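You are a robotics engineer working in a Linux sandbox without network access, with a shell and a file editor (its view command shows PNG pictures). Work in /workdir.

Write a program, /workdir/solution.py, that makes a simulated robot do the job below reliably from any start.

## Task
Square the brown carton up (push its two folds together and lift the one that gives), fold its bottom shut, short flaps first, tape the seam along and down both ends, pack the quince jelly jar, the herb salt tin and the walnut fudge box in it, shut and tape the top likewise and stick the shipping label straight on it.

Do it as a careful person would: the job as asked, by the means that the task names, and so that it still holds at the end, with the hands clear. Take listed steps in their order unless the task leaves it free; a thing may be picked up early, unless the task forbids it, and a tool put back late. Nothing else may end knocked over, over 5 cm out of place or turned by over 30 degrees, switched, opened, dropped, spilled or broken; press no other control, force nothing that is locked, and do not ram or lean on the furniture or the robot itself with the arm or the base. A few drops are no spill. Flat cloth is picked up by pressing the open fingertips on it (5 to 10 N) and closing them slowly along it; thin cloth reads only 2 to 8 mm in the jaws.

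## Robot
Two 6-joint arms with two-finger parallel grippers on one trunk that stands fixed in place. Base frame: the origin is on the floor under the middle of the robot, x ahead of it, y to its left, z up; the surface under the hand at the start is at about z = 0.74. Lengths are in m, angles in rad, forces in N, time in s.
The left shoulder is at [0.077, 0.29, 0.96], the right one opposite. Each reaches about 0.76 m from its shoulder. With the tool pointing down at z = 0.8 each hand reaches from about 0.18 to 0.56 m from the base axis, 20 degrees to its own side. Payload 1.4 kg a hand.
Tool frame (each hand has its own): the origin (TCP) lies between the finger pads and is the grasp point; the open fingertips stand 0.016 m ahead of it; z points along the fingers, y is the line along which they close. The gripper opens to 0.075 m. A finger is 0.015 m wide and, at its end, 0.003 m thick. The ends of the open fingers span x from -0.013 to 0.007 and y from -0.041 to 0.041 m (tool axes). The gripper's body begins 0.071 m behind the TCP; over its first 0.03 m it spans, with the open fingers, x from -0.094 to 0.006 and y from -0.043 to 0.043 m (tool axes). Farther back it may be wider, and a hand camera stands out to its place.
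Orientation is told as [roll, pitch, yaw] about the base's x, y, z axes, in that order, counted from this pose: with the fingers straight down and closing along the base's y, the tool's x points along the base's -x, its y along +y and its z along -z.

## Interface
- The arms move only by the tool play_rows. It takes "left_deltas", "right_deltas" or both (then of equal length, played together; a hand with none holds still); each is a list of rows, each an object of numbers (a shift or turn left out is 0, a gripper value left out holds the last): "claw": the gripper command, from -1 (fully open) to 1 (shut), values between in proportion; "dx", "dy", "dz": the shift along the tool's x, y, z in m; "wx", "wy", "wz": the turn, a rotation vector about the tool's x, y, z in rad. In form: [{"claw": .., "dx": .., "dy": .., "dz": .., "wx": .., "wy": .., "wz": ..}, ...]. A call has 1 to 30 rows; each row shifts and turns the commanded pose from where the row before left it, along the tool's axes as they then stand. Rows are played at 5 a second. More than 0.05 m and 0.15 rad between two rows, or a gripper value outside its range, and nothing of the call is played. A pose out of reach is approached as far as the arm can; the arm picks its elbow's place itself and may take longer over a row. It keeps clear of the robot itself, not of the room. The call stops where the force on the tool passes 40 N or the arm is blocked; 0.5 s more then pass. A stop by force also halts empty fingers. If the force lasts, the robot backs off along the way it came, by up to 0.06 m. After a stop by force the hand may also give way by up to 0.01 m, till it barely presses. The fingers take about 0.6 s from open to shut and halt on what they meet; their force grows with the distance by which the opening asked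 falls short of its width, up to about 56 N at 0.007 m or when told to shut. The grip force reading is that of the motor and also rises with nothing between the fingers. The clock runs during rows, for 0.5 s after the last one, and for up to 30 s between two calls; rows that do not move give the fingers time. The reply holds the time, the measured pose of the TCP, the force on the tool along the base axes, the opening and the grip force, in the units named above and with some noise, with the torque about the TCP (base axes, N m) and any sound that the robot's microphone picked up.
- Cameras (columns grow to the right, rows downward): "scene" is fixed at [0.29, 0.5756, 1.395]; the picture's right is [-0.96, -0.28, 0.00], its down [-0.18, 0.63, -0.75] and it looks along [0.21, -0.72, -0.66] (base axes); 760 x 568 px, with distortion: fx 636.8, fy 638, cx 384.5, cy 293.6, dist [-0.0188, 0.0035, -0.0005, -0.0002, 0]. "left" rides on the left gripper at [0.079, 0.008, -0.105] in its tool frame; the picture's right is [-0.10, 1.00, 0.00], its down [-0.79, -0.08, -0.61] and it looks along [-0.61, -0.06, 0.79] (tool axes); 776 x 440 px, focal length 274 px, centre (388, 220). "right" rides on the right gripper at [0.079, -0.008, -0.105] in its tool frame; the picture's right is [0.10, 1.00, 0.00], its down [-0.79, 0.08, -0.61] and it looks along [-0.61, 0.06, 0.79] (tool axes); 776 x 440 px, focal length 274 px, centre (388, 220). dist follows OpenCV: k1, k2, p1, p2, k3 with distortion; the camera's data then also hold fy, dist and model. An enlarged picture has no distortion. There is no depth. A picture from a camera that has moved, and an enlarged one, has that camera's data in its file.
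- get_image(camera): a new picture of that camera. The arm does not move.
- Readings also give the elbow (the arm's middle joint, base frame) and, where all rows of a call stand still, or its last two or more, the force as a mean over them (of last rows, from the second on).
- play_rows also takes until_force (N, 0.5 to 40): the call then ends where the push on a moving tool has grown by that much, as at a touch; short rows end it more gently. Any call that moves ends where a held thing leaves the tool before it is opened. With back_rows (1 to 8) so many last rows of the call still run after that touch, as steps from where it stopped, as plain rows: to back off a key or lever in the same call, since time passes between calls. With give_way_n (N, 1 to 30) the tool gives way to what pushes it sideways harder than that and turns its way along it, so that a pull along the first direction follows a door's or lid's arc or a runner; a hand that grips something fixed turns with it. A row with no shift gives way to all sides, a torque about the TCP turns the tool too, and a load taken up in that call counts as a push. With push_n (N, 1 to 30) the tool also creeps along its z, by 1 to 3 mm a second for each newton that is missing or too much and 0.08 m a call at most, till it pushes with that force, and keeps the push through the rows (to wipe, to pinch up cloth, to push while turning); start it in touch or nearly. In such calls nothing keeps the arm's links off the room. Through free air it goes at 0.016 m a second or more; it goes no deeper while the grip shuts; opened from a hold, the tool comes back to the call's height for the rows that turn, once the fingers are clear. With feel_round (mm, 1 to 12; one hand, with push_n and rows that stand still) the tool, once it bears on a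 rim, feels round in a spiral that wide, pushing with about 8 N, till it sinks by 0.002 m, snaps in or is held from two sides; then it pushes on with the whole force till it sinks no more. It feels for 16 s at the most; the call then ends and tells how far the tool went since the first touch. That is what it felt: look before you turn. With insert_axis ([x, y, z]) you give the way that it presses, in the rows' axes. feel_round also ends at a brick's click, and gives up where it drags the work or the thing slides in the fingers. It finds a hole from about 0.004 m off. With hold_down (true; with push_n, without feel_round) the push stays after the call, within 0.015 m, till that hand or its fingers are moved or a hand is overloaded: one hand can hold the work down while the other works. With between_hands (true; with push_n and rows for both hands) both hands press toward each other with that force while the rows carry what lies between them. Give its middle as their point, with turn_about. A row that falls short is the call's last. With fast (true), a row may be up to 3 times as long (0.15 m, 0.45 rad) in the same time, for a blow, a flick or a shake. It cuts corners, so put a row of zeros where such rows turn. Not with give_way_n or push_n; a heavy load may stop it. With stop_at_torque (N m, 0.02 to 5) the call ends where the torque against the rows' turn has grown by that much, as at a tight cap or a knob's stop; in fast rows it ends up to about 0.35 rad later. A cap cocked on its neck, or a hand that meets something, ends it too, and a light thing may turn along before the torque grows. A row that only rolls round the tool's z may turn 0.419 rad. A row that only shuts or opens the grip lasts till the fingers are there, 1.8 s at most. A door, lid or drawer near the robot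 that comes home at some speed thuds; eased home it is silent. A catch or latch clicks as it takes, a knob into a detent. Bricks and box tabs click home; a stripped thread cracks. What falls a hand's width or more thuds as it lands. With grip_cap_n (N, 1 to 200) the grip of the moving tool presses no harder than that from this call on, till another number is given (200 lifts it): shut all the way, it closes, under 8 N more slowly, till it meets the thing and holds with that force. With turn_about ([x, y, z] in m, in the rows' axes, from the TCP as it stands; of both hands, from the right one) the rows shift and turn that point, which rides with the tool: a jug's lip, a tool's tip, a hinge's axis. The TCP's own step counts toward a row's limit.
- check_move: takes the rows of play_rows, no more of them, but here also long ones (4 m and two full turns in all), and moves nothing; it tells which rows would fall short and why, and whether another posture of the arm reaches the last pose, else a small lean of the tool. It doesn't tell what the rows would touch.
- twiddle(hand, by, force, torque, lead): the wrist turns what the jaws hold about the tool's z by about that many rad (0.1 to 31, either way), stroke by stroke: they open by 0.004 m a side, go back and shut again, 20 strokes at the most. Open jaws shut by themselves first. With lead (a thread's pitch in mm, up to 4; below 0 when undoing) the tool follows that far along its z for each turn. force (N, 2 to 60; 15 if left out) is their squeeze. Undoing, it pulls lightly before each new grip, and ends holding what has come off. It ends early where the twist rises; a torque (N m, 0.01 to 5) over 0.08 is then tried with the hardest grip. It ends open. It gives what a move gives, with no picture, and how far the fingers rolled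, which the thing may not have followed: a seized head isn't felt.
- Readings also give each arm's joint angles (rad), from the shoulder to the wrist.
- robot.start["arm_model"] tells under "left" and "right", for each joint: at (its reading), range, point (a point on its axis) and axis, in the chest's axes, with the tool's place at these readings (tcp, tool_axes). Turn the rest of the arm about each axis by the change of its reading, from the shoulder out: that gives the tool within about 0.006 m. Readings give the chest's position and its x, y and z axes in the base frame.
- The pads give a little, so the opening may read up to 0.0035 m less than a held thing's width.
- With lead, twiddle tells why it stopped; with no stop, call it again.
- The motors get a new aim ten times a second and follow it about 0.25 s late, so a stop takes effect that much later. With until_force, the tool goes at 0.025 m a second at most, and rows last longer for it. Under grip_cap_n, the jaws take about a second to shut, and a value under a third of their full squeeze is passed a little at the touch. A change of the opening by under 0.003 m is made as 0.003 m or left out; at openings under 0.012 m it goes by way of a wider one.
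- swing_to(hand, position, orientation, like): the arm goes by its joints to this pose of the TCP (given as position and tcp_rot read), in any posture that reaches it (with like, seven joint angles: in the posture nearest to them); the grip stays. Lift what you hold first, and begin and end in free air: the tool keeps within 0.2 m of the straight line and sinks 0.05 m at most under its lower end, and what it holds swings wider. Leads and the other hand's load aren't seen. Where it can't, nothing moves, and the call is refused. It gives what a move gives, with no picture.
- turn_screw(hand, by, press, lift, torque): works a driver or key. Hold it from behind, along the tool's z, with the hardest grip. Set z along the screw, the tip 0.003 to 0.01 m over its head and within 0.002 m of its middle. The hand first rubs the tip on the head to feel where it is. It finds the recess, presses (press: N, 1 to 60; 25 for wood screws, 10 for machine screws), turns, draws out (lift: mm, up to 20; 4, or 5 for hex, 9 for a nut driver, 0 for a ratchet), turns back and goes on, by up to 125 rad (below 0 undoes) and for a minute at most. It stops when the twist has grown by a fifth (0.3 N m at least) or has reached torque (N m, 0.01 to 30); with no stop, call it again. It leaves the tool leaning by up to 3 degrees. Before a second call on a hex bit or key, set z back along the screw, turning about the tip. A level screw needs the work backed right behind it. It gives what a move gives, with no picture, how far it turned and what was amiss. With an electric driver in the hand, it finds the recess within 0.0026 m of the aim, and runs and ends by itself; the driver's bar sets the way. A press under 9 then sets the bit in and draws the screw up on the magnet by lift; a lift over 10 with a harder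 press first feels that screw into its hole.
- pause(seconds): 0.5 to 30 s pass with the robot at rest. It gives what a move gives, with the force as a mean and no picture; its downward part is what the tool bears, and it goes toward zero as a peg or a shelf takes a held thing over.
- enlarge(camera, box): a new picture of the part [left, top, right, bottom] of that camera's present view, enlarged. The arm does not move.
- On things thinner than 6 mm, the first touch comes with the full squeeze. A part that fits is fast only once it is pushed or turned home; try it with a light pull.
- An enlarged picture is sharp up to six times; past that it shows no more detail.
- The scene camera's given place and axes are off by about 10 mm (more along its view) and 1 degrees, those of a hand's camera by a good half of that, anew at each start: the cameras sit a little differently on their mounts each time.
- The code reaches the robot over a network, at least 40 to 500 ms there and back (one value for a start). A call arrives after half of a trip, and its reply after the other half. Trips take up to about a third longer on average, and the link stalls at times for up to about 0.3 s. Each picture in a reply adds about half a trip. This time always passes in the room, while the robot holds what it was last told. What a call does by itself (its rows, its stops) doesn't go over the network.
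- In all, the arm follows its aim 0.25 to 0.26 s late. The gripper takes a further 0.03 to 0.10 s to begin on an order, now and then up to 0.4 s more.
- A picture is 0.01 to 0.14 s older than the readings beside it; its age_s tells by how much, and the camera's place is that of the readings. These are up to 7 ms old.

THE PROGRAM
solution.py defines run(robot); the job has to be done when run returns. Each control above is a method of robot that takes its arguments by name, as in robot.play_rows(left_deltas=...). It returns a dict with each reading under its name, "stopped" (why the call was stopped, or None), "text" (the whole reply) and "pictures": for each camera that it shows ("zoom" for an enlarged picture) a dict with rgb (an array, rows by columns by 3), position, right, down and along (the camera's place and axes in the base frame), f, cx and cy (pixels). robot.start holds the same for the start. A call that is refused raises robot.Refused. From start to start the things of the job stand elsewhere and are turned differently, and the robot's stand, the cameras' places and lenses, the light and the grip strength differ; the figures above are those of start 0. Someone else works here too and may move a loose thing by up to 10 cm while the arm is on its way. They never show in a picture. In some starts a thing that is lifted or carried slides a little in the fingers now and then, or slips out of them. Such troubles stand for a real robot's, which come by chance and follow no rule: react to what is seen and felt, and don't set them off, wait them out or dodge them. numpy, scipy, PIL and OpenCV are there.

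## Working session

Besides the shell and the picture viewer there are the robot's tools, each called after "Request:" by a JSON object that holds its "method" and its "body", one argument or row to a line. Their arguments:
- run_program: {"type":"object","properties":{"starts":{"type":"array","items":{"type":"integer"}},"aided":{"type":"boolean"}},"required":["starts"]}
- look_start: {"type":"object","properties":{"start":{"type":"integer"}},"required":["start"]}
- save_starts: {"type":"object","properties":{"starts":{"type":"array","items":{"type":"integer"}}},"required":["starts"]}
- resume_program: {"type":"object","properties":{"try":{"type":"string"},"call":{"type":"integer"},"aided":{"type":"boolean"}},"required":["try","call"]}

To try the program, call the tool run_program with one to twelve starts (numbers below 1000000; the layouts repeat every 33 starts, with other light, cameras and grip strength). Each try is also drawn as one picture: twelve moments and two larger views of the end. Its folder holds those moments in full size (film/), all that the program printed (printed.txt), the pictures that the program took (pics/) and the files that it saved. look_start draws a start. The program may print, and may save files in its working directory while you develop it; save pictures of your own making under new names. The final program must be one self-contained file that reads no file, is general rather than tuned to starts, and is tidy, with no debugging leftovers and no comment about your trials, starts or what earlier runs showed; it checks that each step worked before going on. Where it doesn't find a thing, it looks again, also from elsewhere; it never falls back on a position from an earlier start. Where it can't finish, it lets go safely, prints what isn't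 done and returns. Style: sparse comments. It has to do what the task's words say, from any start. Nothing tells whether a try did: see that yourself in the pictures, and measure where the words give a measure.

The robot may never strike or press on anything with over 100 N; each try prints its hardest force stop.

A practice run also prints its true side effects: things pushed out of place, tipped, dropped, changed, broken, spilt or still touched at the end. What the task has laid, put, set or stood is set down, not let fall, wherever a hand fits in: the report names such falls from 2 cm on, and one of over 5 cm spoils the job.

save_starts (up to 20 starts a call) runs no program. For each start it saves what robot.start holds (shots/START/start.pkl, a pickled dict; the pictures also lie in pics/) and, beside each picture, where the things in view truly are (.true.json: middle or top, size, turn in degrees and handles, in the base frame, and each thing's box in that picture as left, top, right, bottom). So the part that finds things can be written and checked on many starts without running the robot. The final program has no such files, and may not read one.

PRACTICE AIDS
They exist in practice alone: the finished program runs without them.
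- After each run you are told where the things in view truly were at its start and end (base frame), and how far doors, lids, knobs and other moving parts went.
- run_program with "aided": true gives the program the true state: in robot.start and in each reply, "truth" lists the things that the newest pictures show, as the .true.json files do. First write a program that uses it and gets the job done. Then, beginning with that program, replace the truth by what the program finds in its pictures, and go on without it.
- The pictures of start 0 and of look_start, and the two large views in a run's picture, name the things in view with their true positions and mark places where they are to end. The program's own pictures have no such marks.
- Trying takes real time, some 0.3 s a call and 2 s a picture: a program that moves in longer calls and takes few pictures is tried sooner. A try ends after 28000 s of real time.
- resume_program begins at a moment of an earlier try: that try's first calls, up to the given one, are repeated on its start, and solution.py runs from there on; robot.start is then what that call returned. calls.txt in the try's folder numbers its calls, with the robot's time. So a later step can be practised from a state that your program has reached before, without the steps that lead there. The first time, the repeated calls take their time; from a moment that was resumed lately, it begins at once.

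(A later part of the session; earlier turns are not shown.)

Request:
{"method": "run_program", "body": {
  "starts": [101,108,109,110,112,113,114,115,116,117,118,119],
  "aided": true
}}

```text
start 101: the program ran to its end; ended at 849 s after 541 calls; force stops 0; side effects: herb salt tin was let fall 5 cm into its place; picture: runs/089_start101/film.png
truly, at the start (base frame, m): brown carton middle [0.441, -0.183, 0.742], turned -95.0 degrees; quince jelly jar middle [0.452, 0.032, 0.777], turned -88.0 degrees; brown carton inside top [0.394, -0.178, 0.816], turned -95.0 degrees; herb salt tin middle [0.469, 0.134, 0.77], turned -97.0 degrees; walnut fudge box middle [0.365, 0.072, 0.758], turned -101.0 degrees; shipping label middle [0.55, 0.042, 0.815], turned -82.0 degrees; brown carton left bottom flap middle [0.358, -0.142, 0.748], turned to 0.0 degrees (shut 90.0, open 0.0); brown carton front bottom flap middle [0.351, -0.174, 0.742], turned to 0.0 degrees (shut 90.0, open 0.0); brown carton back bottom flap middle [0.337, -0.319, 0.751], turned to 0.0 degrees (shut 90.0, open 0.0); brown carton left wall middle [0.444, -0.15, 0.748], turned to 2.0 degrees (shut 90.0, open 0.0); brown carton back wall middle [0.427, -0.327, 0.751], turned to 178.0 degrees (shut 90.0, open 0.0); brown carton left top flap middle [0.529, -0.158, 0.748], turned to 0.0 degrees (shut 90.0, open 0.0); brown carton front top flap middle [0.53, -0.191, 0.742], turned to 0.0 degrees (shut 90.0, open 0.0); brown carton back top flap middle [0.517, -0.335, 0.751], turned to 0.0 degrees (shut 90.0, open 0.0)
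truly, at the end (base frame, m): brown carton middle [0.416, -0.233, 0.795], turned 134.0 degrees; quince jelly jar middle [0.445, -0.2, 0.781], turned 112.0 degrees; herb salt tin middle [0.409, -0.145, 0.773], turned 7.0 degrees; walnut fudge box middle [0.488, -0.155, 0.765], turned -49.0 degrees; shipping label middle [0.55, 0.042, 0.815], turned -82.0 degrees; brown carton front top flap middle [0.415, -0.233, 0.885], turned to -0.4 degrees (shut 90.0, open 0.0); brown carton right top flap middle [0.392, -0.103, 0.881], turned to -1.4 degrees (shut 90.0, open 0.0); brown carton right wall middle [0.393, -0.103, 0.795], turned to 88.7 degrees (shut 90.0, open 0.0); brown carton left top flap middle [0.543, -0.257, 0.881], turned to -1.3 degrees (shut 90.0, open 0.0); brown carton back top flap middle [0.519, -0.127, 0.885], turned to 1.0 degrees (shut 90.0, open 0.0); brown carton front bottom flap middle [0.442, -0.207, 0.742], turned to 90.2 degrees (shut 90.0, open 0.0); brown carton left wall middle [0.543, -0.256, 0.795], turned to 88.7 degrees (shut 90.0, open 0.0); brown carton back wall middle [0.52, -0.127, 0.795], turned to 91.3 degrees (shut 90.0, open 0.0); brown carton left bottom flap middle [0.516, -0.23, 0.746], turned to 89.9 degrees (shut 90.0, open 0.0); brown carton back bottom flap middle [0.493, -0.152, 0.742], turned to 90.2 degrees (shut 90.0, open 0.0)
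truly, parts that move: brown carton left bottom flap turns from 90 (shut) to 0 (open) degrees: 0 at the start, 0 to 142.7 on the way, 89.9 at the end; brown carton front bottom flap turns from 90 (shut) to 0 (open) degrees: 0 at the start, -17.3 to 90.3 on the way, 90.2 at the end; brown carton back bottom flap turns from 90 (shut) to 0 (open) degrees: 0 at the start, -16.8 to 90.3 on the way, 90.2 at the end; brown carton left wall turns from 90 (shut) to 0 (open) degrees: 2 at the start, 2 to 135 on the way, 88.7 at the end; brown carton back wall turns from 90 (shut) to 0 (open) degrees: 178 at the start, 45 to 178 on the way, 91.3 at the end; brown carton left top flap turns from 90 (shut) to 0 (open) degrees: 0 at the start, -1.4 to 0 on the way, -1.3 at the end; brown carton front top flap turns from 90 (shut) to 0 (open) degrees: 0 at the start, -0.5 to 2.3 on the way, -0.4 at the end; brown carton back top flap turns from 90 (shut) to 0 (open) degrees: 0 at the start, 0 to 2 on the way, 1 at the end

start 108: the program ran to its end; ended at 1074 s after 654 calls; force stops 0; side effects: none; picture: runs/089_start108/film.png
truly, at the start (base frame, m): brown carton middle [0.469, -0.104, 0.742], turned -73.0 degrees; quince jelly jar middle [0.448, 0.169, 0.777], turned -86.0 degrees; brown carton inside top [0.424, -0.118, 0.816], turned -73.0 degrees; herb salt tin middle [0.439, 0.277, 0.77], turned -107.0 degrees; walnut fudge box middle [0.339, 0.168, 0.758], turned 47.0 degrees; shipping label middle [0.557, 0.213, 0.815], turned -127.0 degrees; brown carton left bottom flap middle [0.377, -0.098, 0.748], turned to 0.0 degrees (shut 90.0, open 0.0); brown carton front bottom flap middle [0.383, -0.13, 0.742], turned to 0.0 degrees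 (shut 90.0, open 0.0); brown carton left wall middle [0.46, -0.073, 0.748], turned to 2.0 degrees (shut 90.0, open 0.0); brown carton back bottom flap middle [0.424, -0.269, 0.751], turned to 0.0 degrees (shut 90.0, open 0.0); label stand middle [0.581, 0.195, 0.777], turned -127.0 degrees; brown carton left top flap middle [0.543, -0.049, 0.748], turned to 0.0 degrees (shut 90.0, open 0.0); brown carton right bottom flap middle [0.437, -0.299, 0.744], turned to -0.0 degrees (shut 90.0, open 0.0); brown carton back wall middle [0.51, -0.243, 0.751], turned to 178.0 degrees (shut 90.0, open 0.0); brown carton front top flap middle [0.556, -0.079, 0.742], turned to 0.0 degrees (shut 90.0, open 0.0); brown carton right wall middle [0.52, -0.275, 0.744], turned to 2.0 degrees (shut 90.0, open 0.0)
truly, at the end (base frame, m): brown carton middle [0.434, -0.25, 0.795], turned 131.0 degrees; shipping label middle [0.521, -0.182, 0.85], turned -138.0 degrees; brown carton front top flap middle [0.462, -0.226, 0.848], turned to 90.2 degrees (shut 90.0, open 0.0); brown carton right top flap middle [0.445, -0.147, 0.844], turned to 90.0 degrees (shut 90.0, open 0.0); brown carton right wall middle [0.421, -0.119, 0.795], turned to 89.0 degrees (shut 90.0, open 0.0); brown carton back top flap middle [0.518, -0.175, 0.848], turned to 90.3 degrees (shut 90.0, open 0.0); brown carton left top flap middle [0.535, -0.254, 0.844], turned to 90.0 degrees (shut 90.0, open 0.0); brown carton left wall middle [0.559, -0.282, 0.795], turned to 89.0 degrees (shut 90.0, open 0.0); brown carton back wall middle [0.546, -0.151, 0.795], turned to 91.0 degrees (shut 90.0, open 0.0); red tape gun middle [0.469, -0.438, 0.769], turned 22.0 degrees
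truly, parts that move: brown carton left bottom flap turns from 90 (shut) to 0 (open) degrees: 0 at the start, 0 to 143.2 on the way, 89.7 at the end; brown carton front bottom flap turns from 90 (shut) to 0 (open) degrees: 0 at the start, -19.4 to 90.3 on the way, 90 at the end; brown carton left wall turns from 90 (shut) to 0 (open) degrees: 2 at the start, 2 to 135 on the way, 89 at the end; brown carton back bottom flap turns from 90 (shut) to 0 (open) degrees: 0 at the start, -15.2 to 90.3 on the way, 90.2 at the end; brown carton left top flap turns from 90 (shut) to 0 (open) degrees: 0 at the start, -1 to 141.9 on the way, 90 at the end; brown carton right bottom flap turns from 90 (shut) to 0 (open) degrees: -0 at the start, -0.1 to 147.3 on the way, 89.7 at the end; brown carton back wall turns from 90 (shut) to 0 (open) degrees: 178 at the start, 45 to 178 on the way, 91 at the end; brown carton front top flap turns from 90 (shut) to 0 (open) degrees: 0 at the start, -0.6 to 90.3 on the way, 90.2 at the end

start 109: the program ran to its end; ended at 1139 s after 699 calls; force stops 0; side effects: none; picture: runs/089_start109/film.png
truly, at the start (base frame, m): brown carton middle [0.39, -0.141, 0.742], turned -98.0 degrees; quince jelly jar middle [0.41, 0.042, 0.777], turned -102.0 degrees; brown carton inside top [0.343, -0.134, 0.816], turned -98.0 degrees; herb salt tin middle [0.431, 0.174, 0.77], turned -73.0 degrees; walnut fudge box middle [0.298, 0.104, 0.758], turned -179.0 degrees; shipping label middle [0.543, 0.11, 0.815], turned -110.0 degrees; brown carton back wall middle [0.37, -0.284, 0.751], turned to 178.0 degrees (shut 90.0, open 0.0); brown carton back bottom flap middle [0.281, -0.272, 0.751], turned to 0.0 degrees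 (shut 90.0, open 0.0); brown carton right wall middle [0.366, -0.317, 0.744], turned to 2.0 degrees (shut 90.0, open 0.0); brown carton right bottom flap middle [0.28, -0.305, 0.744], turned to -0.0 degrees (shut 90.0, open 0.0); brown carton back top flap middle [0.459, -0.297, 0.751], turned to 0.0 degrees (shut 90.0, open 0.0); brown carton left wall middle [0.394, -0.108, 0.748], turned to 2.0 degrees (shut 90.0, open 0.0); brown carton front bottom flap middle [0.301, -0.129, 0.742], turned to 0.0 degrees (shut 90.0, open 0.0); brown carton left bottom flap middle [0.309, -0.097, 0.748], turned to 0.0 degrees (shut 90.0, open 0.0); brown carton front top flap middle [0.479, -0.153, 0.742], turned to 0.0 degrees (shut 90.0, open 0.0); brown carton left top flap middle [0.48, -0.12, 0.748], turned to 0.0 degrees (shut 90.0, open 0.0)
truly, at the end (base frame, m): brown carton middle [0.434, -0.252, 0.795], turned 132.0 degrees; shipping label middle [0.517, -0.176, 0.85], turned -140.0 degrees; brown carton front top flap middle [0.461, -0.227, 0.848], turned to 90.2 degrees (shut 90.0, open 0.0); brown carton right top flap middle [0.442, -0.147, 0.844], turned to 89.9 degrees (shut 90.0, open 0.0); brown carton right wall middle [0.416, -0.12, 0.795], turned to 87.4 degrees (shut 90.0, open 0.0); brown carton back top flap middle [0.513, -0.173, 0.848], turned to 90.2 degrees (shut 90.0, open 0.0); brown carton left top flap middle [0.532, -0.253, 0.844], turned to 89.9 degrees (shut 90.0, open 0.0); brown carton front bottom flap middle [0.461, -0.227, 0.742], turned to 90.0 degrees (shut 90.0, open 0.0); red tape gun middle [0.378, -0.466, 0.769], turned 1.0 degrees; brown carton left wall middle [0.558, -0.28, 0.795], turned to 87.4 degrees (shut 90.0, open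 0.0); brown carton back wall middle [0.54, -0.148, 0.795], turned to 92.6 degrees (shut 90.0, open 0.0)
truly, parts that move: brown carton back wall turns from 90 (shut) to 0 (open) degrees: 178 at the start, 45 to 178 on the way, 92.6 at the end; brown carton back bottom flap turns from 90 (shut) to 0 (open) degrees: 0 at the start, -16.8 to 90.4 on the way, 90 at the end; brown carton right wall turns from 90 (shut) to 0 (open) degrees: 2 at the start, 2 to 135 on the way, 87.4 at the end; brown carton right bottom flap turns from 90 (shut) to 0 (open) degrees: -0 at the start, -0 to 146.5 on the way, 89.7 at the end; brown carton back top flap turns from 90 (shut) to 0 (open) degrees: 0 at the start, -0.6 to 90.2 on the way, 90.2 at the end; brown carton left wall turns from 90 (shut) to 0 (open) degrees: 2 at the start, 2 to 135 on the way, 87.4 at the end; brown carton front bottom flap turns from 90 (shut) to 0 (open) degrees: 0 at the start, -17.6 to 90.3 on the way, 90 at the end; brown carton left bottom flap turns from 90 (shut) to 0 (open) degrees: 0 at the start, 0 to 143.2 on the way, 89.7 at the end

start 110: the program ran to its end; ended at 830 s after 505 calls; force stops 0; side effects: none; picture: runs/089_start110/film.png
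truly, at the start (base frame, m): brown carton middle [0.408, -0.154, 0.742], turned -63.0 degrees; quince jelly jar middle [0.406, 0.098, 0.777], turned -67.0 degrees; brown carton inside top [0.366, -0.175, 0.816], turned -63.0 degrees; herb salt tin middle [0.418, 0.211, 0.77], turned -56.0 degrees; walnut fudge box middle [0.269, 0.144, 0.758], turned -151.0 degrees; shipping label middle [0.539, 0.139, 0.815], turned -92.0 degrees; brown carton left bottom flap middle [0.316, -0.164, 0.748], turned to 0.0 degrees (shut 90.0, open 0.0); brown carton front bottom flap middle [0.327, -0.195, 0.742], turned to 0.0 degrees (shut 90.0, open 0.0); brown carton left wall middle [0.393, -0.125, 0.748], turned to 2.0 degrees (shut 90.0, open 0.0); brown carton back bottom flap middle [0.393, -0.324, 0.751], turned to 0.0 degrees (shut 90.0, open 0.0); brown carton back wall middle [0.473, -0.283, 0.751], turned to 178.0 degrees (shut 90.0, open 0.0); brown carton left top flap middle [0.47, -0.086, 0.748], turned to 0.0 degrees (shut 90.0, open 0.0); brown carton front top flap middle [0.488, -0.113, 0.742], turned to 0.0 degrees (shut 90.0, open 0.0); brown carton back top flap middle [0.553, -0.243, 0.751], turned to 0.0 degrees (shut 90.0, open 0.0); red tape gun middle [0.445, -0.483, 0.769], turned -1.0 degrees
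truly, at the end (base frame, m): brown carton middle [0.467, -0.077, 0.742], turned -78.0 degrees; quince jelly jar middle [0.327, 0.262, 0.777], turned -48.0 degrees; brown carton inside top [0.421, -0.087, 0.816], turned -78.0 degrees; herb salt tin middle [0.418, 0.211, 0.77], turned -56.0 degrees; walnut fudge box middle [0.269, 0.144, 0.758], turned -151.0 degrees; shipping label middle [0.539, 0.139, 0.815], turned -92.0 degrees; brown carton back bottom flap middle [0.401, -0.196, 0.85], turned to -1.2 degrees (shut 90.0, open 0.0); brown carton right bottom flap middle [0.417, -0.248, 0.795], turned to 1.4 degrees (shut 90.0, open 0.0); brown carton back wall middle [0.489, -0.176, 0.849], turned to 134.6 degrees (shut 90.0, open 0.0); brown carton right wall middle [0.501, -0.231, 0.794], turned to 45.4 degrees (shut 90.0, open 0.0); brown carton back top flap middle [0.577, -0.157, 0.849], turned to 0.1 degrees (shut 90.0, open 0.0); brown carton right top flap middle [0.585, -0.212, 0.794], turned to -0.1 degrees (shut 90.0, open 0.0); brown carton front bottom flap middle [0.379, -0.096, 0.742], turned to -0.0 degrees (shut 90.0, open 0.0); brown carton left bottom flap middle [0.371, -0.041, 0.797], turned to -1.1 degrees (shut 90.0, open 0.0); brown carton left wall middle [0.456, -0.023, 0.797], turned to 45.4 degrees (shut 90.0, open 0.0); brown carton front top flap middle [0.555, -0.058, 0.742], turned to 0.5 degrees (shut 90.0, open 0.0)
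truly, parts that move: brown carton left bottom flap turns from 90 (shut) to 0 (open) degrees: 0 at the start, -3.5 to 6.2 on the way, -1.1 at the end; brown carton front bottom flap turns from 90 (shut) to 0 (open) degrees: 0 at the start, -2.9 to 0.1 on the way, -0 at the end; brown carton left wall turns from 90 (shut) to 0 (open) degrees: 2 at the start, 2 to 102 on the way, 45.4 at the end; brown carton back bottom flap turns from 90 (shut) to 0 (open) degrees: 0 at the start, -2.6 to 6.2 on the way, -1.2 at the end; brown carton back wall turns from 90 (shut) to 0 (open) degrees: 178 at the start, 78 to 178 on the way, 134.6 at the end; brown carton left top flap turns from 90 (shut) to 0 (open) degrees: 0 at the start, 0 to 0.4 on the way, 0.2 at the end; brown carton front top flap turns from 90 (shut) to 0 (open) degrees: 0 at the start, 0 to 1 on the way, 0.5 at the end; brown carton back top flap turns from 90 (shut) to 0 (open) degrees: 0 at the start, 0 to 0.1 on the way, 0.1 at the end

start 112: the program ran to its end; ended at 1350 s after 778 calls; force stops 0; side effects: none; picture: runs/089_start112/film.png
truly, at the start (base frame, m): brown carton middle [0.44, -0.147, 0.742], turned -117.0 degrees; quince jelly jar middle [0.431, 0.08, 0.777], turned -86.0 degrees; brown carton inside top [0.397, -0.126, 0.816], turned -117.0 degrees; herb salt tin middle [0.446, 0.167, 0.77], turned -89.0 degrees; walnut fudge box middle [0.323, 0.119, 0.758], turned -41.0 degrees; shipping label middle [0.547, 0.043, 0.815], turned -81.0 degrees; brown carton back bottom flap middle [0.294, -0.236, 0.751], turned to 0.0 degrees (shut 90.0, open 0.0); brown carton front bottom flap middle [0.359, -0.107, 0.742], turned to 0.0 degrees (shut 90.0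, open 0.0); brown carton left bottom flap middle [0.377, -0.079, 0.748], turned to 0.0 degrees (shut 90.0, open 0.0); brown carton right bottom flap middle [0.283, -0.267, 0.744], turned to -0.0 degrees (shut 90.0, open 0.0); brown carton back wall middle [0.375, -0.277, 0.751], turned to 178.0 degrees (shut 90.0, open 0.0); brown carton left wall middle [0.454, -0.118, 0.748], turned to 2.0 degrees (shut 90.0, open 0.0); brown carton right wall middle [0.36, -0.306, 0.744], turned to 2.0 degrees (shut 90.0, open 0.0); brown carton back top flap middle [0.455, -0.317, 0.751], turned to 0.0 degrees (shut 90.0, open 0.0); brown carton front top flap middle [0.52, -0.187, 0.742], turned to 0.0 degrees (shut 90.0, open 0.0); brown carton left top flap middle [0.531, -0.156, 0.748], turned to 0.0 degrees (shut 90.0, open 0.0)
truly, at the end (base frame, m): brown carton middle [0.432, -0.253, 0.795], turned 132.0 degrees; shipping label middle [0.517, -0.182, 0.85], turned -139.0 degrees; brown carton front top flap middle [0.46, -0.229, 0.848], turned to 90.2 degrees (shut 90.0, open 0.0); brown carton right top flap middle [0.44, -0.148, 0.844], turned to 90.0 degrees (shut 90.0, open 0.0); brown carton right wall middle [0.415, -0.122, 0.795], turned to 87.4 degrees (shut 90.0, open 0.0); brown carton back top flap middle [0.511, -0.174, 0.848], turned to 90.3 degrees (shut 90.0, open 0.0); brown carton left top flap middle [0.531, -0.255, 0.844], turned to 90.0 degrees (shut 90.0, open 0.0); brown carton front bottom flap middle [0.46, -0.229, 0.742], turned to 90.0 degrees (shut 90.0, open 0.0); brown carton back wall middle [0.539, -0.15, 0.795], turned to 92.6 degrees (shut 90.0, open 0.0); brown carton left wall middle [0.557, -0.282, 0.795], turned to 87.4 degrees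 (shut 90.0, open 0.0)
truly, parts that move: brown carton back bottom flap turns from 90 (shut) to 0 (open) degrees: 0 at the start, -16.9 to 90.3 on the way, 90 at the end; brown carton front bottom flap turns from 90 (shut) to 0 (open) degrees: 0 at the start, -17 to 90.3 on the way, 90 at the end; brown carton left bottom flap turns from 90 (shut) to 0 (open) degrees: 0 at the start, -0.9 to 145.7 on the way, 89.8 at the end; brown carton right bottom flap turns from 90 (shut) to 0 (open) degrees: -0 at the start, -0 to 142.8 on the way, 89.7 at the end; brown carton back wall turns from 90 (shut) to 0 (open) degrees: 178 at the start, 45 to 178 on the way, 92.6 at the end; brown carton left wall turns from 90 (shut) to 0 (open) degrees: 2 at the start, 2 to 135 on the way, 87.4 at the end; brown carton right wall turns from 90 (shut) to 0 (open) degrees: 2 at the start, 2 to 135 on the way, 87.4 at the end; brown carton back top flap turns from 90 (shut) to 0 (open) degrees: 0 at the start, -0.1 to 90.3 on the way, 90.3 at the end

start 113: the program ran to its end; ended at 955 s after 631 calls; force stops 0; side effects: none; picture: runs/089_start113/film.png
truly, at the start (base frame, m): brown carton middle [0.438, -0.074, 0.742], turned -79.0 degrees; quince jelly jar middle [0.455, 0.098, 0.777], turned -113.0 degrees; brown carton inside top [0.391, -0.083, 0.816], turned -79.0 degrees; herb salt tin middle [0.482, 0.192, 0.77], turned -78.0 degrees; walnut fudge box middle [0.34, 0.183, 0.758], turned -23.0 degrees; shipping label middle [0.592, 0.167, 0.815], turned -99.0 degrees; brown carton left bottom flap middle [0.347, -0.058, 0.748], turned to 0.0 degrees (shut 90.0, open 0.0); brown carton front bottom flap middle [0.349, -0.091, 0.742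], turned to 0.0 degrees (shut 90.0, open 0.0); brown carton left wall middle [0.432, -0.042, 0.748], turned to 2.0 degrees (shut 90.0, open 0.0); brown carton back bottom flap middle [0.376, -0.234, 0.751], turned to 0.0 degrees (shut 90.0, open 0.0); brown carton right bottom flap middle [0.386, -0.265, 0.744], turned to -0.0 degrees (shut 90.0, open 0.0); brown carton back wall middle [0.465, -0.217, 0.751], turned to 178.0 degrees (shut 90.0, open 0.0); brown carton right wall middle [0.471, -0.249, 0.744], turned to 2.0 degrees (shut 90.0, open 0.0); brown carton left top flap middle [0.516, -0.026, 0.748], turned to 0.0 degrees (shut 90.0, open 0.0); brown carton front top flap middle [0.526, -0.058, 0.742], turned to 0.0 degrees (shut 90.0, open 0.0); brown carton back top flap middle [0.553, -0.2, 0.751], turned to 0.0 degrees (shut 90.0, open 0.0)
truly, at the end (base frame, m): brown carton middle [0.431, -0.251, 0.795], turned 132.0 degrees; shipping label middle [0.511, -0.173, 0.85], turned -139.0 degrees; brown carton front top flap middle [0.458, -0.226, 0.848], turned to 90.2 degrees (shut 90.0, open 0.0); brown carton right top flap middle [0.439, -0.146, 0.844], turned to 89.9 degrees (shut 90.0, open 0.0); brown carton right wall middle [0.413, -0.12, 0.795], turned to 87.9 degrees (shut 90.0, open 0.0); brown carton back top flap middle [0.51, -0.172, 0.848], turned to 90.2 degrees (shut 90.0, open 0.0); brown carton left top flap middle [0.53, -0.252, 0.844], turned to 89.9 degrees (shut 90.0, open 0.0); brown carton front bottom flap middle [0.458, -0.226, 0.742], turned to 90.0 degrees (shut 90.0, open 0.0); brown carton left wall middle [0.556, -0.278, 0.795], turned to 87.9 degrees (shut 90.0, open 0.0); brown carton back wall middle [0.538, -0.147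, 0.795], turned to 92.1 degrees (shut 90.0, open 0.0); red tape gun middle [0.457, -0.441, 0.769], turned -16.0 degrees
truly, parts that move: brown carton left bottom flap turns from 90 (shut) to 0 (open) degrees: 0 at the start, 0 to 145.6 on the way, 89.7 at the end; brown carton front bottom flap turns from 90 (shut) to 0 (open) degrees: 0 at the start, -18 to 90 on the way, 90 at the end; brown carton left wall turns from 90 (shut) to 0 (open) degrees: 2 at the start, 2 to 135 on the way, 87.9 at the end; brown carton back bottom flap turns from 90 (shut) to 0 (open) degrees: 0 at the start, -16.2 to 90.3 on the way, 90 at the end; brown carton right bottom flap turns from 90 (shut) to 0 (open) degrees: -0 at the start, -0 to 147.1 on the way, 89.7 at the end; brown carton back wall turns from 90 (shut) to 0 (open) degrees: 178 at the start, 45 to 178 on the way, 92.1 at the end; brown carton right wall turns from 90 (shut) to 0 (open) degrees: 2 at the start, 2 to 135 on the way, 87.9 at the end; brown carton left top flap turns from 90 (shut) to 0 (open) degrees: 0 at the start, -1.4 to 147.7 on the way, 89.9 at the end

start 114: the program ran to its end; ended at 1348 s after 850 calls; force stops 0; side effects: none; picture: runs/089_start114/film.png
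truly, at the start (base frame, m): quince jelly jar middle [0.504, 0.052, 0.777], turned -75.0 degrees; brown carton inside top [0.446, -0.109, 0.816], turned -116.0 degrees; herb salt tin middle [0.504, 0.151, 0.77], turned -79.0 degrees; walnut fudge box middle [0.406, 0.082, 0.758], turned -73.0 degrees; shipping label middle [0.616, 0.069, 0.815], turned -98.0 degrees; brown carton back bottom flap middle [0.344, -0.22, 0.751], turned to 0.0 degrees (shut 90.0, open 0.0); brown carton right bottom flap middle [0.334, -0.252, 0.744], turned to -0.0 degrees (shut 90.0, open 0.0); brown carton front bottom flap middle [0.407, -0.09, 0.742], turned to 0.0 degrees (shut 90.0, open 0.0); brown carton left bottom flap middle [0.425, -0.062, 0.748], turned to 0.0 degrees (shut 90.0, open 0.0); brown carton back wall middle [0.425, -0.26, 0.751], turned to 178.0 degrees (shut 90.0, open 0.0); brown carton right wall middle [0.411, -0.289, 0.744], turned to 2.0 degrees (shut 90.0, open 0.0); brown carton left wall middle [0.503, -0.1, 0.748], turned to 2.0 degrees (shut 90.0, open 0.0); brown carton back top flap middle [0.506, -0.299, 0.751], turned to 0.0 degrees (shut 90.0, open 0.0); brown carton right top flap middle [0.489, -0.326, 0.744], turned to -0.0 degrees (shut 90.0, open 0.0); brown carton front top flap middle [0.569, -0.168, 0.742], turned to 0.0 degrees (shut 90.0, open 0.0); brown carton left top flap middle [0.58, -0.137, 0.748], turned to 0.0 degrees (shut 90.0, open 0.0)
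truly, at the end (base frame, m): brown carton middle [0.433, -0.245, 0.795], turned 134.0 degrees; shipping label middle [0.512, -0.169, 0.85], turned -137.0 degrees; brown carton front top flap middle [0.459, -0.219, 0.848], turned to 90.2 degrees (shut 90.0, open 0.0); brown carton right top flap middle [0.437, -0.141, 0.844], turned to 89.9 degrees (shut 90.0, open 0.0); brown carton right wall middle [0.411, -0.115, 0.795], turned to 88.4 degrees (shut 90.0, open 0.0); brown carton back top flap middle [0.511, -0.164, 0.848], turned to 90.3 degrees (shut 90.0, open 0.0); brown carton left top flap middle [0.533, -0.243, 0.844], turned to 89.9 degrees (shut 90.0, open 0.0); brown carton left wall middle [0.559, -0.269, 0.795], turned to 88.4 degrees (shut 90.0, open 0.0); brown carton back wall middle [0.537, -0.139, 0.795], turned to 91.6 degrees (shut 90.0, open 0.0); brown carton left bottom flap middle [0.533, -0.243, 0.745], turned to 89.7 degrees (shut 90.0, open 0.0)
truly, parts that move: brown carton back bottom flap turns from 90 (shut) to 0 (open) degrees: 0 at the start, -17.4 to 90.3 on the way, 90 at the end; brown carton right bottom flap turns from 90 (shut) to 0 (open) degrees: -0 at the start, -0 to 144.8 on the way, 89.7 at the end; brown carton front bottom flap turns from 90 (shut) to 0 (open) degrees: 0 at the start, -16.4 to 90.3 on the way, 90 at the end; brown carton left bottom flap turns from 90 (shut) to 0 (open) degrees: 0 at the start, 0 to 141.1 on the way, 89.7 at the end; brown carton back wall turns from 90 (shut) to 0 (open) degrees: 178 at the start, 45 to 178 on the way, 91.6 at the end; brown carton right wall turns from 90 (shut) to 0 (open) degrees: 2 at the start, 2 to 135 on the way, 88.4 at the end; brown carton left wall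 turns from 90 (shut) to 0 (open) degrees: 2 at the start, 2 to 135 on the way, 88.4 at the end; brown carton back top flap turns from 90 (shut) to 0 (open) degrees: 0 at the start, -1.8 to 90.3 on the way, 90.3 at the end

start 115: the program ran to its end; ended at 1129 s after 755 calls; force stops 0; side effects: none; picture: runs/089_start115/film.png
truly, at the start (base frame, m): brown carton middle [0.504, -0.198, 0.742], turned -99.0 degrees; quince jelly jar middle [0.449, 0.02, 0.777], turned -95.0 degrees; brown carton inside top [0.458, -0.191, 0.816], turned -99.0 degrees; herb salt tin middle [0.415, 0.137, 0.77], turned -98.0 degrees; walnut fudge box middle [0.325, 0.097, 0.758], turned 109.0 degrees; shipping label middle [0.553, 0.039, 0.815], turned -109.0 degrees; brown carton left bottom flap middle [0.424, -0.153, 0.748], turned to 0.0 degrees (shut 90.0, open 0.0); brown carton front bottom flap middle [0.415, -0.185, 0.742], turned to 0.0 degrees (shut 90.0, open 0.0); brown carton back bottom flap middle [0.394, -0.328, 0.751], turned to 0.0 degrees (shut 90.0, open 0.0); brown carton left wall middle [0.509, -0.166, 0.748], turned to 2.0 degrees (shut 90.0, open 0.0); brown carton right bottom flap middle [0.393, -0.361, 0.744], turned to -0.0 degrees (shut 90.0, open 0.0); brown carton back wall middle [0.483, -0.342, 0.751], turned to 178.0 degrees (shut 90.0, open 0.0); brown carton right wall middle [0.478, -0.374, 0.744], turned to 2.0 degrees (shut 90.0, open 0.0); brown carton left top flap middle [0.594, -0.179, 0.748], turned to 0.0 degrees (shut 90.0, open 0.0); brown carton front top flap middle [0.593, -0.212, 0.742], turned to 0.0 degrees (shut 90.0, open 0.0); label stand middle [0.581, 0.03, 0.777], turned -109.0 degrees
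truly, at the end (base frame, m): brown carton middle [0.435, -0.253, 0.795], turned 133.0 degrees; shipping label middle [0.463, -0.225, 0.85], turned -137.0 degrees; brown carton front top flap middle [0.462, -0.228, 0.848], turned to 90.3 degrees (shut 90.0, open 0.0); brown carton right top flap middle [0.442, -0.15, 0.844], turned to 90.0 degrees (shut 90.0, open 0.0); brown carton right wall middle [0.416, -0.123, 0.795], turned to 88.9 degrees (shut 90.0, open 0.0); brown carton back top flap middle [0.515, -0.175, 0.848], turned to 90.2 degrees (shut 90.0, open 0.0); brown carton left top flap middle [0.536, -0.253, 0.844], turned to 90.0 degrees (shut 90.0, open 0.0); brown carton front bottom flap middle [0.462, -0.228, 0.742], turned to 90.0 degrees (shut 90.0, open 0.0); brown carton back wall middle [0.542, -0.15, 0.795], turned to 91.1 degrees (shut 90.0, open 0.0); brown carton left wall middle [0.561, -0.28, 0.795], turned to 88.9 degrees (shut 90.0, open 0.0)
truly, parts that move: brown carton left bottom flap turns from 90 (shut) to 0 (open) degrees: 0 at the start, 0 to 140.3 on the way, 89.8 at the end; brown carton front bottom flap turns from 90 (shut) to 0 (open) degrees: 0 at the start, -13.8 to 90.3 on the way, 90 at the end; brown carton back bottom flap turns from 90 (shut) to 0 (open) degrees: 0 at the start, -19.8 to 90.3 on the way, 90 at the end; brown carton left wall turns from 90 (shut) to 0 (open) degrees: 2 at the start, 2 to 135 on the way, 88.9 at the end; brown carton right bottom flap turns from 90 (shut) to 0 (open) degrees: -0 at the start, -0.1 to 147 on the way, 89.7 at the end; brown carton back wall turns from 90 (shut) to 0 (open) degrees: 178 at the start, 45 to 178 on the way, 91.1 at the end; brown carton right wall turns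 from 90 (shut) to 0 (open) degrees: 2 at the start, 2 to 135 on the way, 88.9 at the end; brown carton left top flap turns from 90 (shut) to 0 (open) degrees: 0 at the start, -1.1 to 142.4 on the way, 90 at the end

start 116: the program ran to its end; ended at 1084 s after 616 calls; force stops 0; side effects: none; picture: runs/089_start116/film.png
truly, at the start (base frame, m): brown carton middle [0.475, -0.179, 0.742], turned -75.0 degrees; quince jelly jar middle [0.468, 0.086, 0.777], turned -88.0 degrees; brown carton inside top [0.43, -0.191, 0.816], turned -75.0 degrees; herb salt tin middle [0.442, 0.177, 0.77], turned -105.0 degrees; walnut fudge box middle [0.319, 0.128, 0.758], turned 90.0 degrees; shipping label middle [0.57, 0.093, 0.815], turned -81.0 degrees; brown carton left bottom flap middle [0.383, -0.169, 0.748], turned to 0.0 degrees (shut 90.0, open 0.0); brown carton front bottom flap middle [0.388, -0.202, 0.742], turned to 0.0 degrees (shut 90.0, open 0.0); brown carton left wall middle [0.467, -0.147, 0.748], turned to 2.0 degrees (shut 90.0, open 0.0); brown carton back bottom flap middle [0.425, -0.342, 0.751], turned to 0.0 degrees (shut 90.0, open 0.0); brown carton left top flap middle [0.55, -0.125, 0.748], turned to 0.0 degrees (shut 90.0, open 0.0); brown carton front top flap middle [0.562, -0.156, 0.742], turned to 0.0 degrees (shut 90.0, open 0.0); brown carton back wall middle [0.512, -0.319, 0.751], turned to 178.0 degrees (shut 90.0, open 0.0); brown carton back top flap middle [0.599, -0.296, 0.751], turned to 0.0 degrees (shut 90.0, open 0.0); label stand middle [0.599, 0.098, 0.777], turned -81.0 degrees
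truly, at the end (base frame, m): brown carton middle [0.436, -0.254, 0.795], turned 133.0 degrees; walnut fudge box middle [0.51, -0.174, 0.765], turned -46.0 degrees; shipping label middle [0.52, -0.184, 0.85], turned -141.0 degrees; brown carton front top flap middle [0.463, -0.229, 0.848], turned to 90.2 degrees (shut 90.0, open 0.0); brown carton right top flap middle [0.442, -0.151, 0.844], turned to 89.8 degrees (shut 90.0, open 0.0); brown carton right wall middle [0.417, -0.124, 0.795], turned to 88.9 degrees (shut 90.0, open 0.0); brown carton back top flap middle [0.516, -0.176, 0.848], turned to 90.1 degrees (shut 90.0, open 0.0); brown carton left top flap middle [0.537, -0.254, 0.844], turned to 89.8 degrees (shut 90.0, open 0.0); brown carton right bottom flap middle [0.442, -0.151, 0.745], turned to 89.7 degrees (shut 90.0, open 0.0); brown carton back wall middle [0.543, -0.151, 0.795], turned to 91.1 degrees (shut 90.0, open 0.0); brown carton left wall middle [0.562, -0.28, 0.795], turned to 88.9 degrees (shut 90.0, open 0.0)
truly, parts that move: brown carton left bottom flap turns from 90 (shut) to 0 (open) degrees: 0 at the start, -0.1 to 143.2 on the way, 89.7 at the end; brown carton front bottom flap turns from 90 (shut) to 0 (open) degrees: 0 at the start, -18.2 to 90.1 on the way, 90 at the end; brown carton left wall turns from 90 (shut) to 0 (open) degrees: 2 at the start, 2 to 135 on the way, 88.9 at the end; brown carton back bottom flap turns from 90 (shut) to 0 (open) degrees: 0 at the start, -15.9 to 90.4 on the way, 90 at the end; brown carton left top flap turns from 90 (shut) to 0 (open) degrees: 0 at the start, -1 to 139.3 on the way, 89.8 at the end; brown carton front top flap turns from 90 (shut) to 0 (open) degrees: 0 at the start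, -0.5 to 90.4 on the way, 90.2 at the end; brown carton back wall turns from 90 (shut) to 0 (open) degrees: 178 at the start, 45 to 178 on the way, 91.1 at the end; brown carton back top flap turns from 90 (shut) to 0 (open) degrees: 0 at the start, -0.2 to 90.1 on the way, 90.1 at the end

start 117: the program ran to its end; ended at 701 s after 411 calls; force stops 0; side effects: none; picture: runs/089_start117/film.png
truly, at the start (base frame, m): brown carton middle [0.413, -0.213, 0.742], turned -83.0 degrees; quince jelly jar middle [0.396, 0.01, 0.777], turned -90.0 degrees; brown carton inside top [0.367, -0.219, 0.816], turned -83.0 degrees; herb salt tin middle [0.423, 0.139, 0.77], turned -85.0 degrees; walnut fudge box middle [0.293, 0.052, 0.758], turned 30.0 degrees; shipping label middle [0.496, 0.036, 0.815], turned -111.0 degrees; brown carton left bottom flap middle [0.324, -0.191, 0.748], turned to 0.0 degrees (shut 90.0, open 0.0); brown carton front bottom flap middle [0.324, -0.224, 0.742], turned to 0.0 degrees (shut 90.0, open 0.0); brown carton left wall middle [0.41, -0.181, 0.748], turned to 2.0 degrees (shut 90.0, open 0.0); brown carton left top flap middle [0.495, -0.171, 0.748], turned to 0.0 degrees (shut 90.0, open 0.0); brown carton back bottom flap middle [0.341, -0.368, 0.751], turned to 0.0 degrees (shut 90.0, open 0.0); brown carton front top flap middle [0.503, -0.203, 0.742], turned to 0.0 degrees (shut 90.0, open 0.0); brown carton back wall middle [0.431, -0.357, 0.751], turned to 178.0 degrees (shut 90.0, open 0.0); brown carton right bottom flap middle [0.349, -0.4, 0.744], turned to -0.0 degrees (shut 90.0, open 0.0); brown carton right wall middle [0.435, -0.39, 0.744], turned to 2.0 degrees (shut 90.0, open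 0.0); brown carton back top flap middle [0.52, -0.346, 0.751], turned to 0.0 degrees (shut 90.0, open 0.0)
truly, at the end (base frame, m): brown carton middle [0.359, -0.072, 0.742], turned -64.0 degrees; quince jelly jar middle [0.329, 0.185, 0.777], turned -110.0 degrees; brown carton inside top [0.316, -0.093, 0.816], turned -64.0 degrees; herb salt tin middle [0.423, 0.139, 0.77], turned -85.0 degrees; walnut fudge box middle [0.287, 0.302, 0.758], turned 0.0 degrees; shipping label middle [0.496, 0.036, 0.815], turned -111.0 degrees; brown carton back bottom flap middle [0.341, -0.242, 0.751], turned to 0.0 degrees (shut 90.0, open 0.0); brown carton right bottom flap middle [0.359, -0.269, 0.744], turned to -0.0 degrees (shut 90.0, open 0.0); brown carton front bottom flap middle [0.278, -0.111, 0.742], turned to 0.0 degrees (shut 90.0, open 0.0); brown carton left bottom flap middle [0.267, -0.08, 0.748], turned to 0.0 degrees (shut 90.0, open 0.0); brown carton back wall middle [0.422, -0.202, 0.751], turned to 178.0 degrees (shut 90.0, open 0.0); brown carton right wall middle [0.436, -0.232, 0.744], turned to 2.0 degrees (shut 90.0, open 0.0); brown carton left wall middle [0.344, -0.043, 0.748], turned to 2.0 degrees (shut 90.0, open 0.0); brown carton back top flap middle [0.503, -0.163, 0.75], turned to 0.5 degrees (shut 90.0, open 0.0); brown carton right top flap middle [0.514, -0.194, 0.744], turned to -0.1 degrees (shut 90.0, open 0.0)
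truly, parts that move: brown carton left bottom flap turns from 90 (shut) to 0 (open) degrees: 0 at the start, 0 to 0 on the way, 0 at the end; brown carton front bottom flap turns from 90 (shut) to 0 (open) degrees: 0 at the start, 0 to 0 on the way, 0 at the end; brown carton left wall turns from 90 (shut) to 0 (open) degrees: 2 at the start, 2 to 2 on the way, 2 at the end; brown carton left top flap turns from 90 (shut) to 0 (open) degrees: 0 at the start, 0 to 0.4 on the way, 0.3 at the end; brown carton back bottom flap turns from 90 (shut) to 0 (open) degrees: 0 at the start, 0 to 0 on the way, 0 at the end; brown carton front top flap turns from 90 (shut) to 0 (open) degrees: 0 at the start, 0 to 0 on the way, 0 at the end; brown carton back wall turns from 90 (shut) to 0 (open) degrees: 178 at the start, 178 to 178 on the way, 178 at the end; brown carton right bottom flap turns from 90 (shut) to 0 (open) degrees: -0 at the start, -0 to -0 on the way, -0 at the end

start 118: the program ran to its end; ended at 1050 s after 586 calls; force stops 0; side effects: none; picture: runs/089_start118/film.png
truly, at the start (base frame, m): brown carton middle [0.467, -0.061, 0.742], turned -87.0 degrees; quince jelly jar middle [0.458, 0.126, 0.777], turned -108.0 degrees; brown carton inside top [0.42, -0.063, 0.816], turned -87.0 degrees; herb salt tin middle [0.437, 0.228, 0.77], turned -90.0 degrees; walnut fudge box middle [0.331, 0.201, 0.758], turned -79.0 degrees; shipping label middle [0.564, 0.147, 0.815], turned -81.0 degrees; brown carton front bottom flap middle [0.377, -0.065, 0.742], turned to 0.0 degrees (shut 90.0, open 0.0); brown carton left bottom flap middle [0.379, -0.032, 0.748], turned to 0.0 degrees (shut 90.0, open 0.0); brown carton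 back bottom flap middle [0.384, -0.21, 0.751], turned to 0.0 degrees (shut 90.0, open 0.0); brown carton left wall middle [0.465, -0.028, 0.748], turned to 2.0 degrees (shut 90.0, open 0.0); brown carton back wall middle [0.474, -0.206, 0.751], turned to 178.0 degrees (shut 90.0, open 0.0); brown carton left top flap middle [0.552, -0.024, 0.748], turned to 0.0 degrees (shut 90.0, open 0.0); brown carton front top flap middle [0.557, -0.057, 0.742], turned to 0.0 degrees (shut 90.0, open 0.0); brown carton back top flap middle [0.564, -0.201, 0.751], turned to 0.0 degrees (shut 90.0, open 0.0); red tape gun middle [0.512, -0.382, 0.769], turned -3.0 degrees; label stand middle [0.593, 0.152, 0.777], turned -81.0 degrees
truly, at the end (base frame, m): brown carton middle [0.432, -0.255, 0.795], turned 132.0 degrees; walnut fudge box middle [0.505, -0.175, 0.765], turned 128.0 degrees; shipping label middle [0.515, -0.186, 0.85], turned -139.0 degrees; brown carton front top flap middle [0.46, -0.231, 0.848], turned to 90.2 degrees (shut 90.0, open 0.0); brown carton right top flap middle [0.44, -0.151, 0.844], turned to 89.9 degrees (shut 90.0, open 0.0); brown carton right wall middle [0.414, -0.124, 0.795], turned to 87.7 degrees (shut 90.0, open 0.0); brown carton back top flap middle [0.511, -0.177, 0.848], turned to 90.2 degrees (shut 90.0, open 0.0); brown carton left top flap middle [0.531, -0.256, 0.844], turned to 89.9 degrees (shut 90.0, open 0.0); brown carton right bottom flap middle [0.44, -0.151, 0.745], turned to 89.7 degrees (shut 90.0, open 0.0); brown carton back wall middle [0.539, -0.152, 0.795], turned to 92.3 degrees (shut 90.0, open 0.0); brown carton left wall middle [0.557, -0.283, 0.795], turned to 87.7 degrees (shut 90.0, open 0.0); red tape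 gun middle [0.506, -0.383, 0.769], turned -3.0 degrees
truly, parts that move: brown carton front bottom flap turns from 90 (shut) to 0 (open) degrees: 0 at the start, -10.1 to 90 on the way, 90 at the end; brown carton left bottom flap turns from 90 (shut) to 0 (open) degrees: 0 at the start, 0 to 143.4 on the way, 89.7 at the end; brown carton back bottom flap turns from 90 (shut) to 0 (open) degrees: 0 at the start, -25.1 to 90.4 on the way, 90 at the end; brown carton left wall turns from 90 (shut) to 0 (open) degrees: 2 at the start, 2 to 135 on the way, 87.7 at the end; brown carton back wall turns from 90 (shut) to 0 (open) degrees: 178 at the start, 45 to 178 on the way, 92.3 at the end; brown carton left top flap turns from 90 (shut) to 0 (open) degrees: 0 at the start, -1.4 to 148.3 on the way, 89.9 at the end; brown carton front top flap turns from 90 (shut) to 0 (open) degrees: 0 at the start, 0 to 90.4 on the way, 90.2 at the end; brown carton back top flap turns from 90 (shut) to 0 (open) degrees: 0 at the start, -0.7 to 90.2 on the way, 90.2 at the end

start 119: the program ran to its end; ended at 1142 s after 682 calls; force stops 0; side effects: none; picture: runs/089_start119/film.png
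truly, at the start (base frame, m): brown carton middle [0.427, -0.097, 0.742], turned -85.0 degrees; quince jelly jar middle [0.446, 0.132, 0.777], turned -101.0 degrees; brown carton inside top [0.38, -0.101, 0.816], turned -85.0 degrees; herb salt tin middle [0.439, 0.212, 0.77], turned -90.0 degrees; walnut fudge box middle [0.337, 0.16, 0.758], turned 11.0 degrees; shipping label middle [0.553, 0.185, 0.815], turned -118.0 degrees; brown carton left bottom flap middle [0.338, -0.072, 0.748], turned to 0.0 degrees (shut 90.0, open 0.0); brown carton front bottom flap middle [0.337, -0.105, 0.742], turned to 0.0 degrees (shut 90.0, open 0.0); brown carton left wall middle [0.424, -0.065, 0.748], turned to 2.0 degrees (shut 90.0, open 0.0); brown carton back bottom flap middle [0.35, -0.25, 0.751], turned to 0.0 degrees (shut 90.0, open 0.0); brown carton right bottom flap middle [0.357, -0.282, 0.744], turned to -0.0 degrees (shut 90.0, open 0.0); brown carton back wall middle [0.44, -0.242, 0.751], turned to 178.0 degrees (shut 90.0, open 0.0); brown carton left top flap middle [0.51, -0.057, 0.748], turned to 0.0 degrees (shut 90.0, open 0.0); brown carton right wall middle [0.442, -0.274, 0.744], turned to 2.0 degrees (shut 90.0, open 0.0); brown carton front top flap middle [0.516, -0.089, 0.742], turned to 0.0 degrees (shut 90.0, open 0.0); brown carton back top flap middle [0.529, -0.234, 0.751], turned to 0.0 degrees (shut 90.0, open 0.0)
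truly, at the end (base frame, m): brown carton middle [0.435, -0.255, 0.795], turned 131.0 degrees; shipping label middle [0.513, -0.182, 0.85], turned -141.0 degrees; brown carton front top flap middle [0.462, -0.23, 0.848], turned to 90.2 degrees (shut 90.0, open 0.0); brown carton right top flap middle [0.443, -0.15, 0.844], turned to 90.0 degrees (shut 90.0, open 0.0); brown carton right wall middle [0.418, -0.124, 0.795], turned to 87.9 degrees (shut 90.0, open 0.0); brown carton back top flap middle [0.515, -0.177, 0.848], turned to 90.3 degrees (shut 90.0, open 0.0); brown carton left top flap middle [0.534, -0.257, 0.844], turned to 90.0 degrees (shut 90.0, open 0.0); brown carton front bottom flap middle [0.462, -0.23, 0.742], turned to 90.0 degrees (shut 90.0, open 0.0); brown carton left wall middle [0.559, -0.284, 0.795], turned to 87.9 degrees (shut 90.0, open 0.0); brown carton back wall middle [0.543, -0.153, 0.795], turned to 92.1 degrees (shut 90.0, open 0.0)
truly, parts that move: brown carton left bottom flap turns from 90 (shut) to 0 (open) degrees: 0 at the start, 0 to 143.8 on the way, 89.7 at the end; brown carton front bottom flap turns from 90 (shut) to 0 (open) degrees: 0 at the start, -16.2 to 90.3 on the way, 90 at the end; brown carton left wall turns from 90 (shut) to 0 (open) degrees: 2 at the start, 2 to 135 on the way, 87.9 at the end; brown carton back bottom flap turns from 90 (shut) to 0 (open) degrees: 0 at the start, -17.6 to 90.3 on the way, 90 at the end; brown carton right bottom flap turns from 90 (shut) to 0 (open) degrees: -0 at the start, -0 to 141.9 on the way, 89.7 at the end; brown carton back wall turns from 90 (shut) to 0 (open) degrees: 178 at the start, 45 to 178 on the way, 92.1 at the end; brown carton left top flap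 turns from 90 (shut) to 0 (open) degrees: 0 at the start, -1.4 to 147.8 on the way, 90 at the end; brown carton right wall turns from 90 (shut) to 0 (open) degrees: 2 at the start, 2 to 135 on the way, 87.9 at the end
```

```bash
cd /workdir; grep -H -E "^\[.*\] HITCH|FAILED|SHORT|BAD" runs/089_*/log.txt | sed 's/runs.089_start//; s/.log.txt//; s/the commanded pose is now the measured one//' | cut -c1-190
```

```text
101:[360 555s] turn_over [ 414 -182  795] yaw=113 up=-1.00 wall=91.3  | err=[ 1.3 -2.7 71.5] rot=[-0.   0.   0.4] wall-2.6 bb+89 rb+89 lb+91 fb+89 bt-90 lt-92 rt-92 ft-89 slr:0.61/2.1 BAD
101:[468 752s] HITCH the arm was stopped (stopped in row 2 (right hand): the held thing left the tool; )
101:[493 792s] HITCH the left hand finds no way to take the tin
101:[505 806s] HITCH the left hand finds no way to take the tin
101:[517 820s] HITCH the left hand finds no way to take the tin
101:[529 835s] HITCH the left hand finds no way to take the tin
101:FAILED 6 the left hand finds no way to take the tin
109:[88 170s] slide_flat [ 405 -212  746] yaw=-107 up=-0.00 wall=2.0  | err=[-3.5 -5.6 -0.2] rot=[-0.1  0.   0.1] wall+0.0  slr:0.58/1.1 BAD
110:FAILED 2 it does not come out as it should
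112:[235 421s] HITCH the arm was stopped (stopped in row 4 (right hand): the held thing left the tool; )
112:[265 473s] HITCH the arm was stopped (stopped in row 4 (right hand): the held thing left the tool; )
112:[460 812s] HITCH the arm was stopped (stopped in row 4 (right hand): the held thing left the tool; )
112:[468 818s] HITCH a thing slipped out of the fingers
117:[84 178s] HITCH the flat carton lies out of reach
117:[111 223s] HITCH the flat carton lies out of reach
117:[139 264s] HITCH the flat carton lies out of reach
117:[169 311s] HITCH the flat carton lies out of reach
117:[196 352s] HITCH the flat carton lies out of reach
117:[234 417s] HITCH the flat carton lies out of reach
117:[261 459s] HITCH the flat carton lies out of reach
117:[288 502s] HITCH the flat carton lies out of reach
117:[315 544s] HITCH the flat carton lies out of reach
117:[343 589s] HITCH the flat carton lies out of reach
117:[371 635s] HITCH the flat carton lies out of reach
117:[399 680s] HITCH the flat carton lies out of reach
117:FAILED 2 the flat carton lies out of reach
119:[175 299s] open_up [ 458 -107  795] yaw=-75 up=-0.00 wall=45.0  | err=[-3.7  5.8 -2. ] rot=[ 0.1 -0.1  0.2] wall-2.0 lb+6 slr:0.63/2.0 BAD
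```

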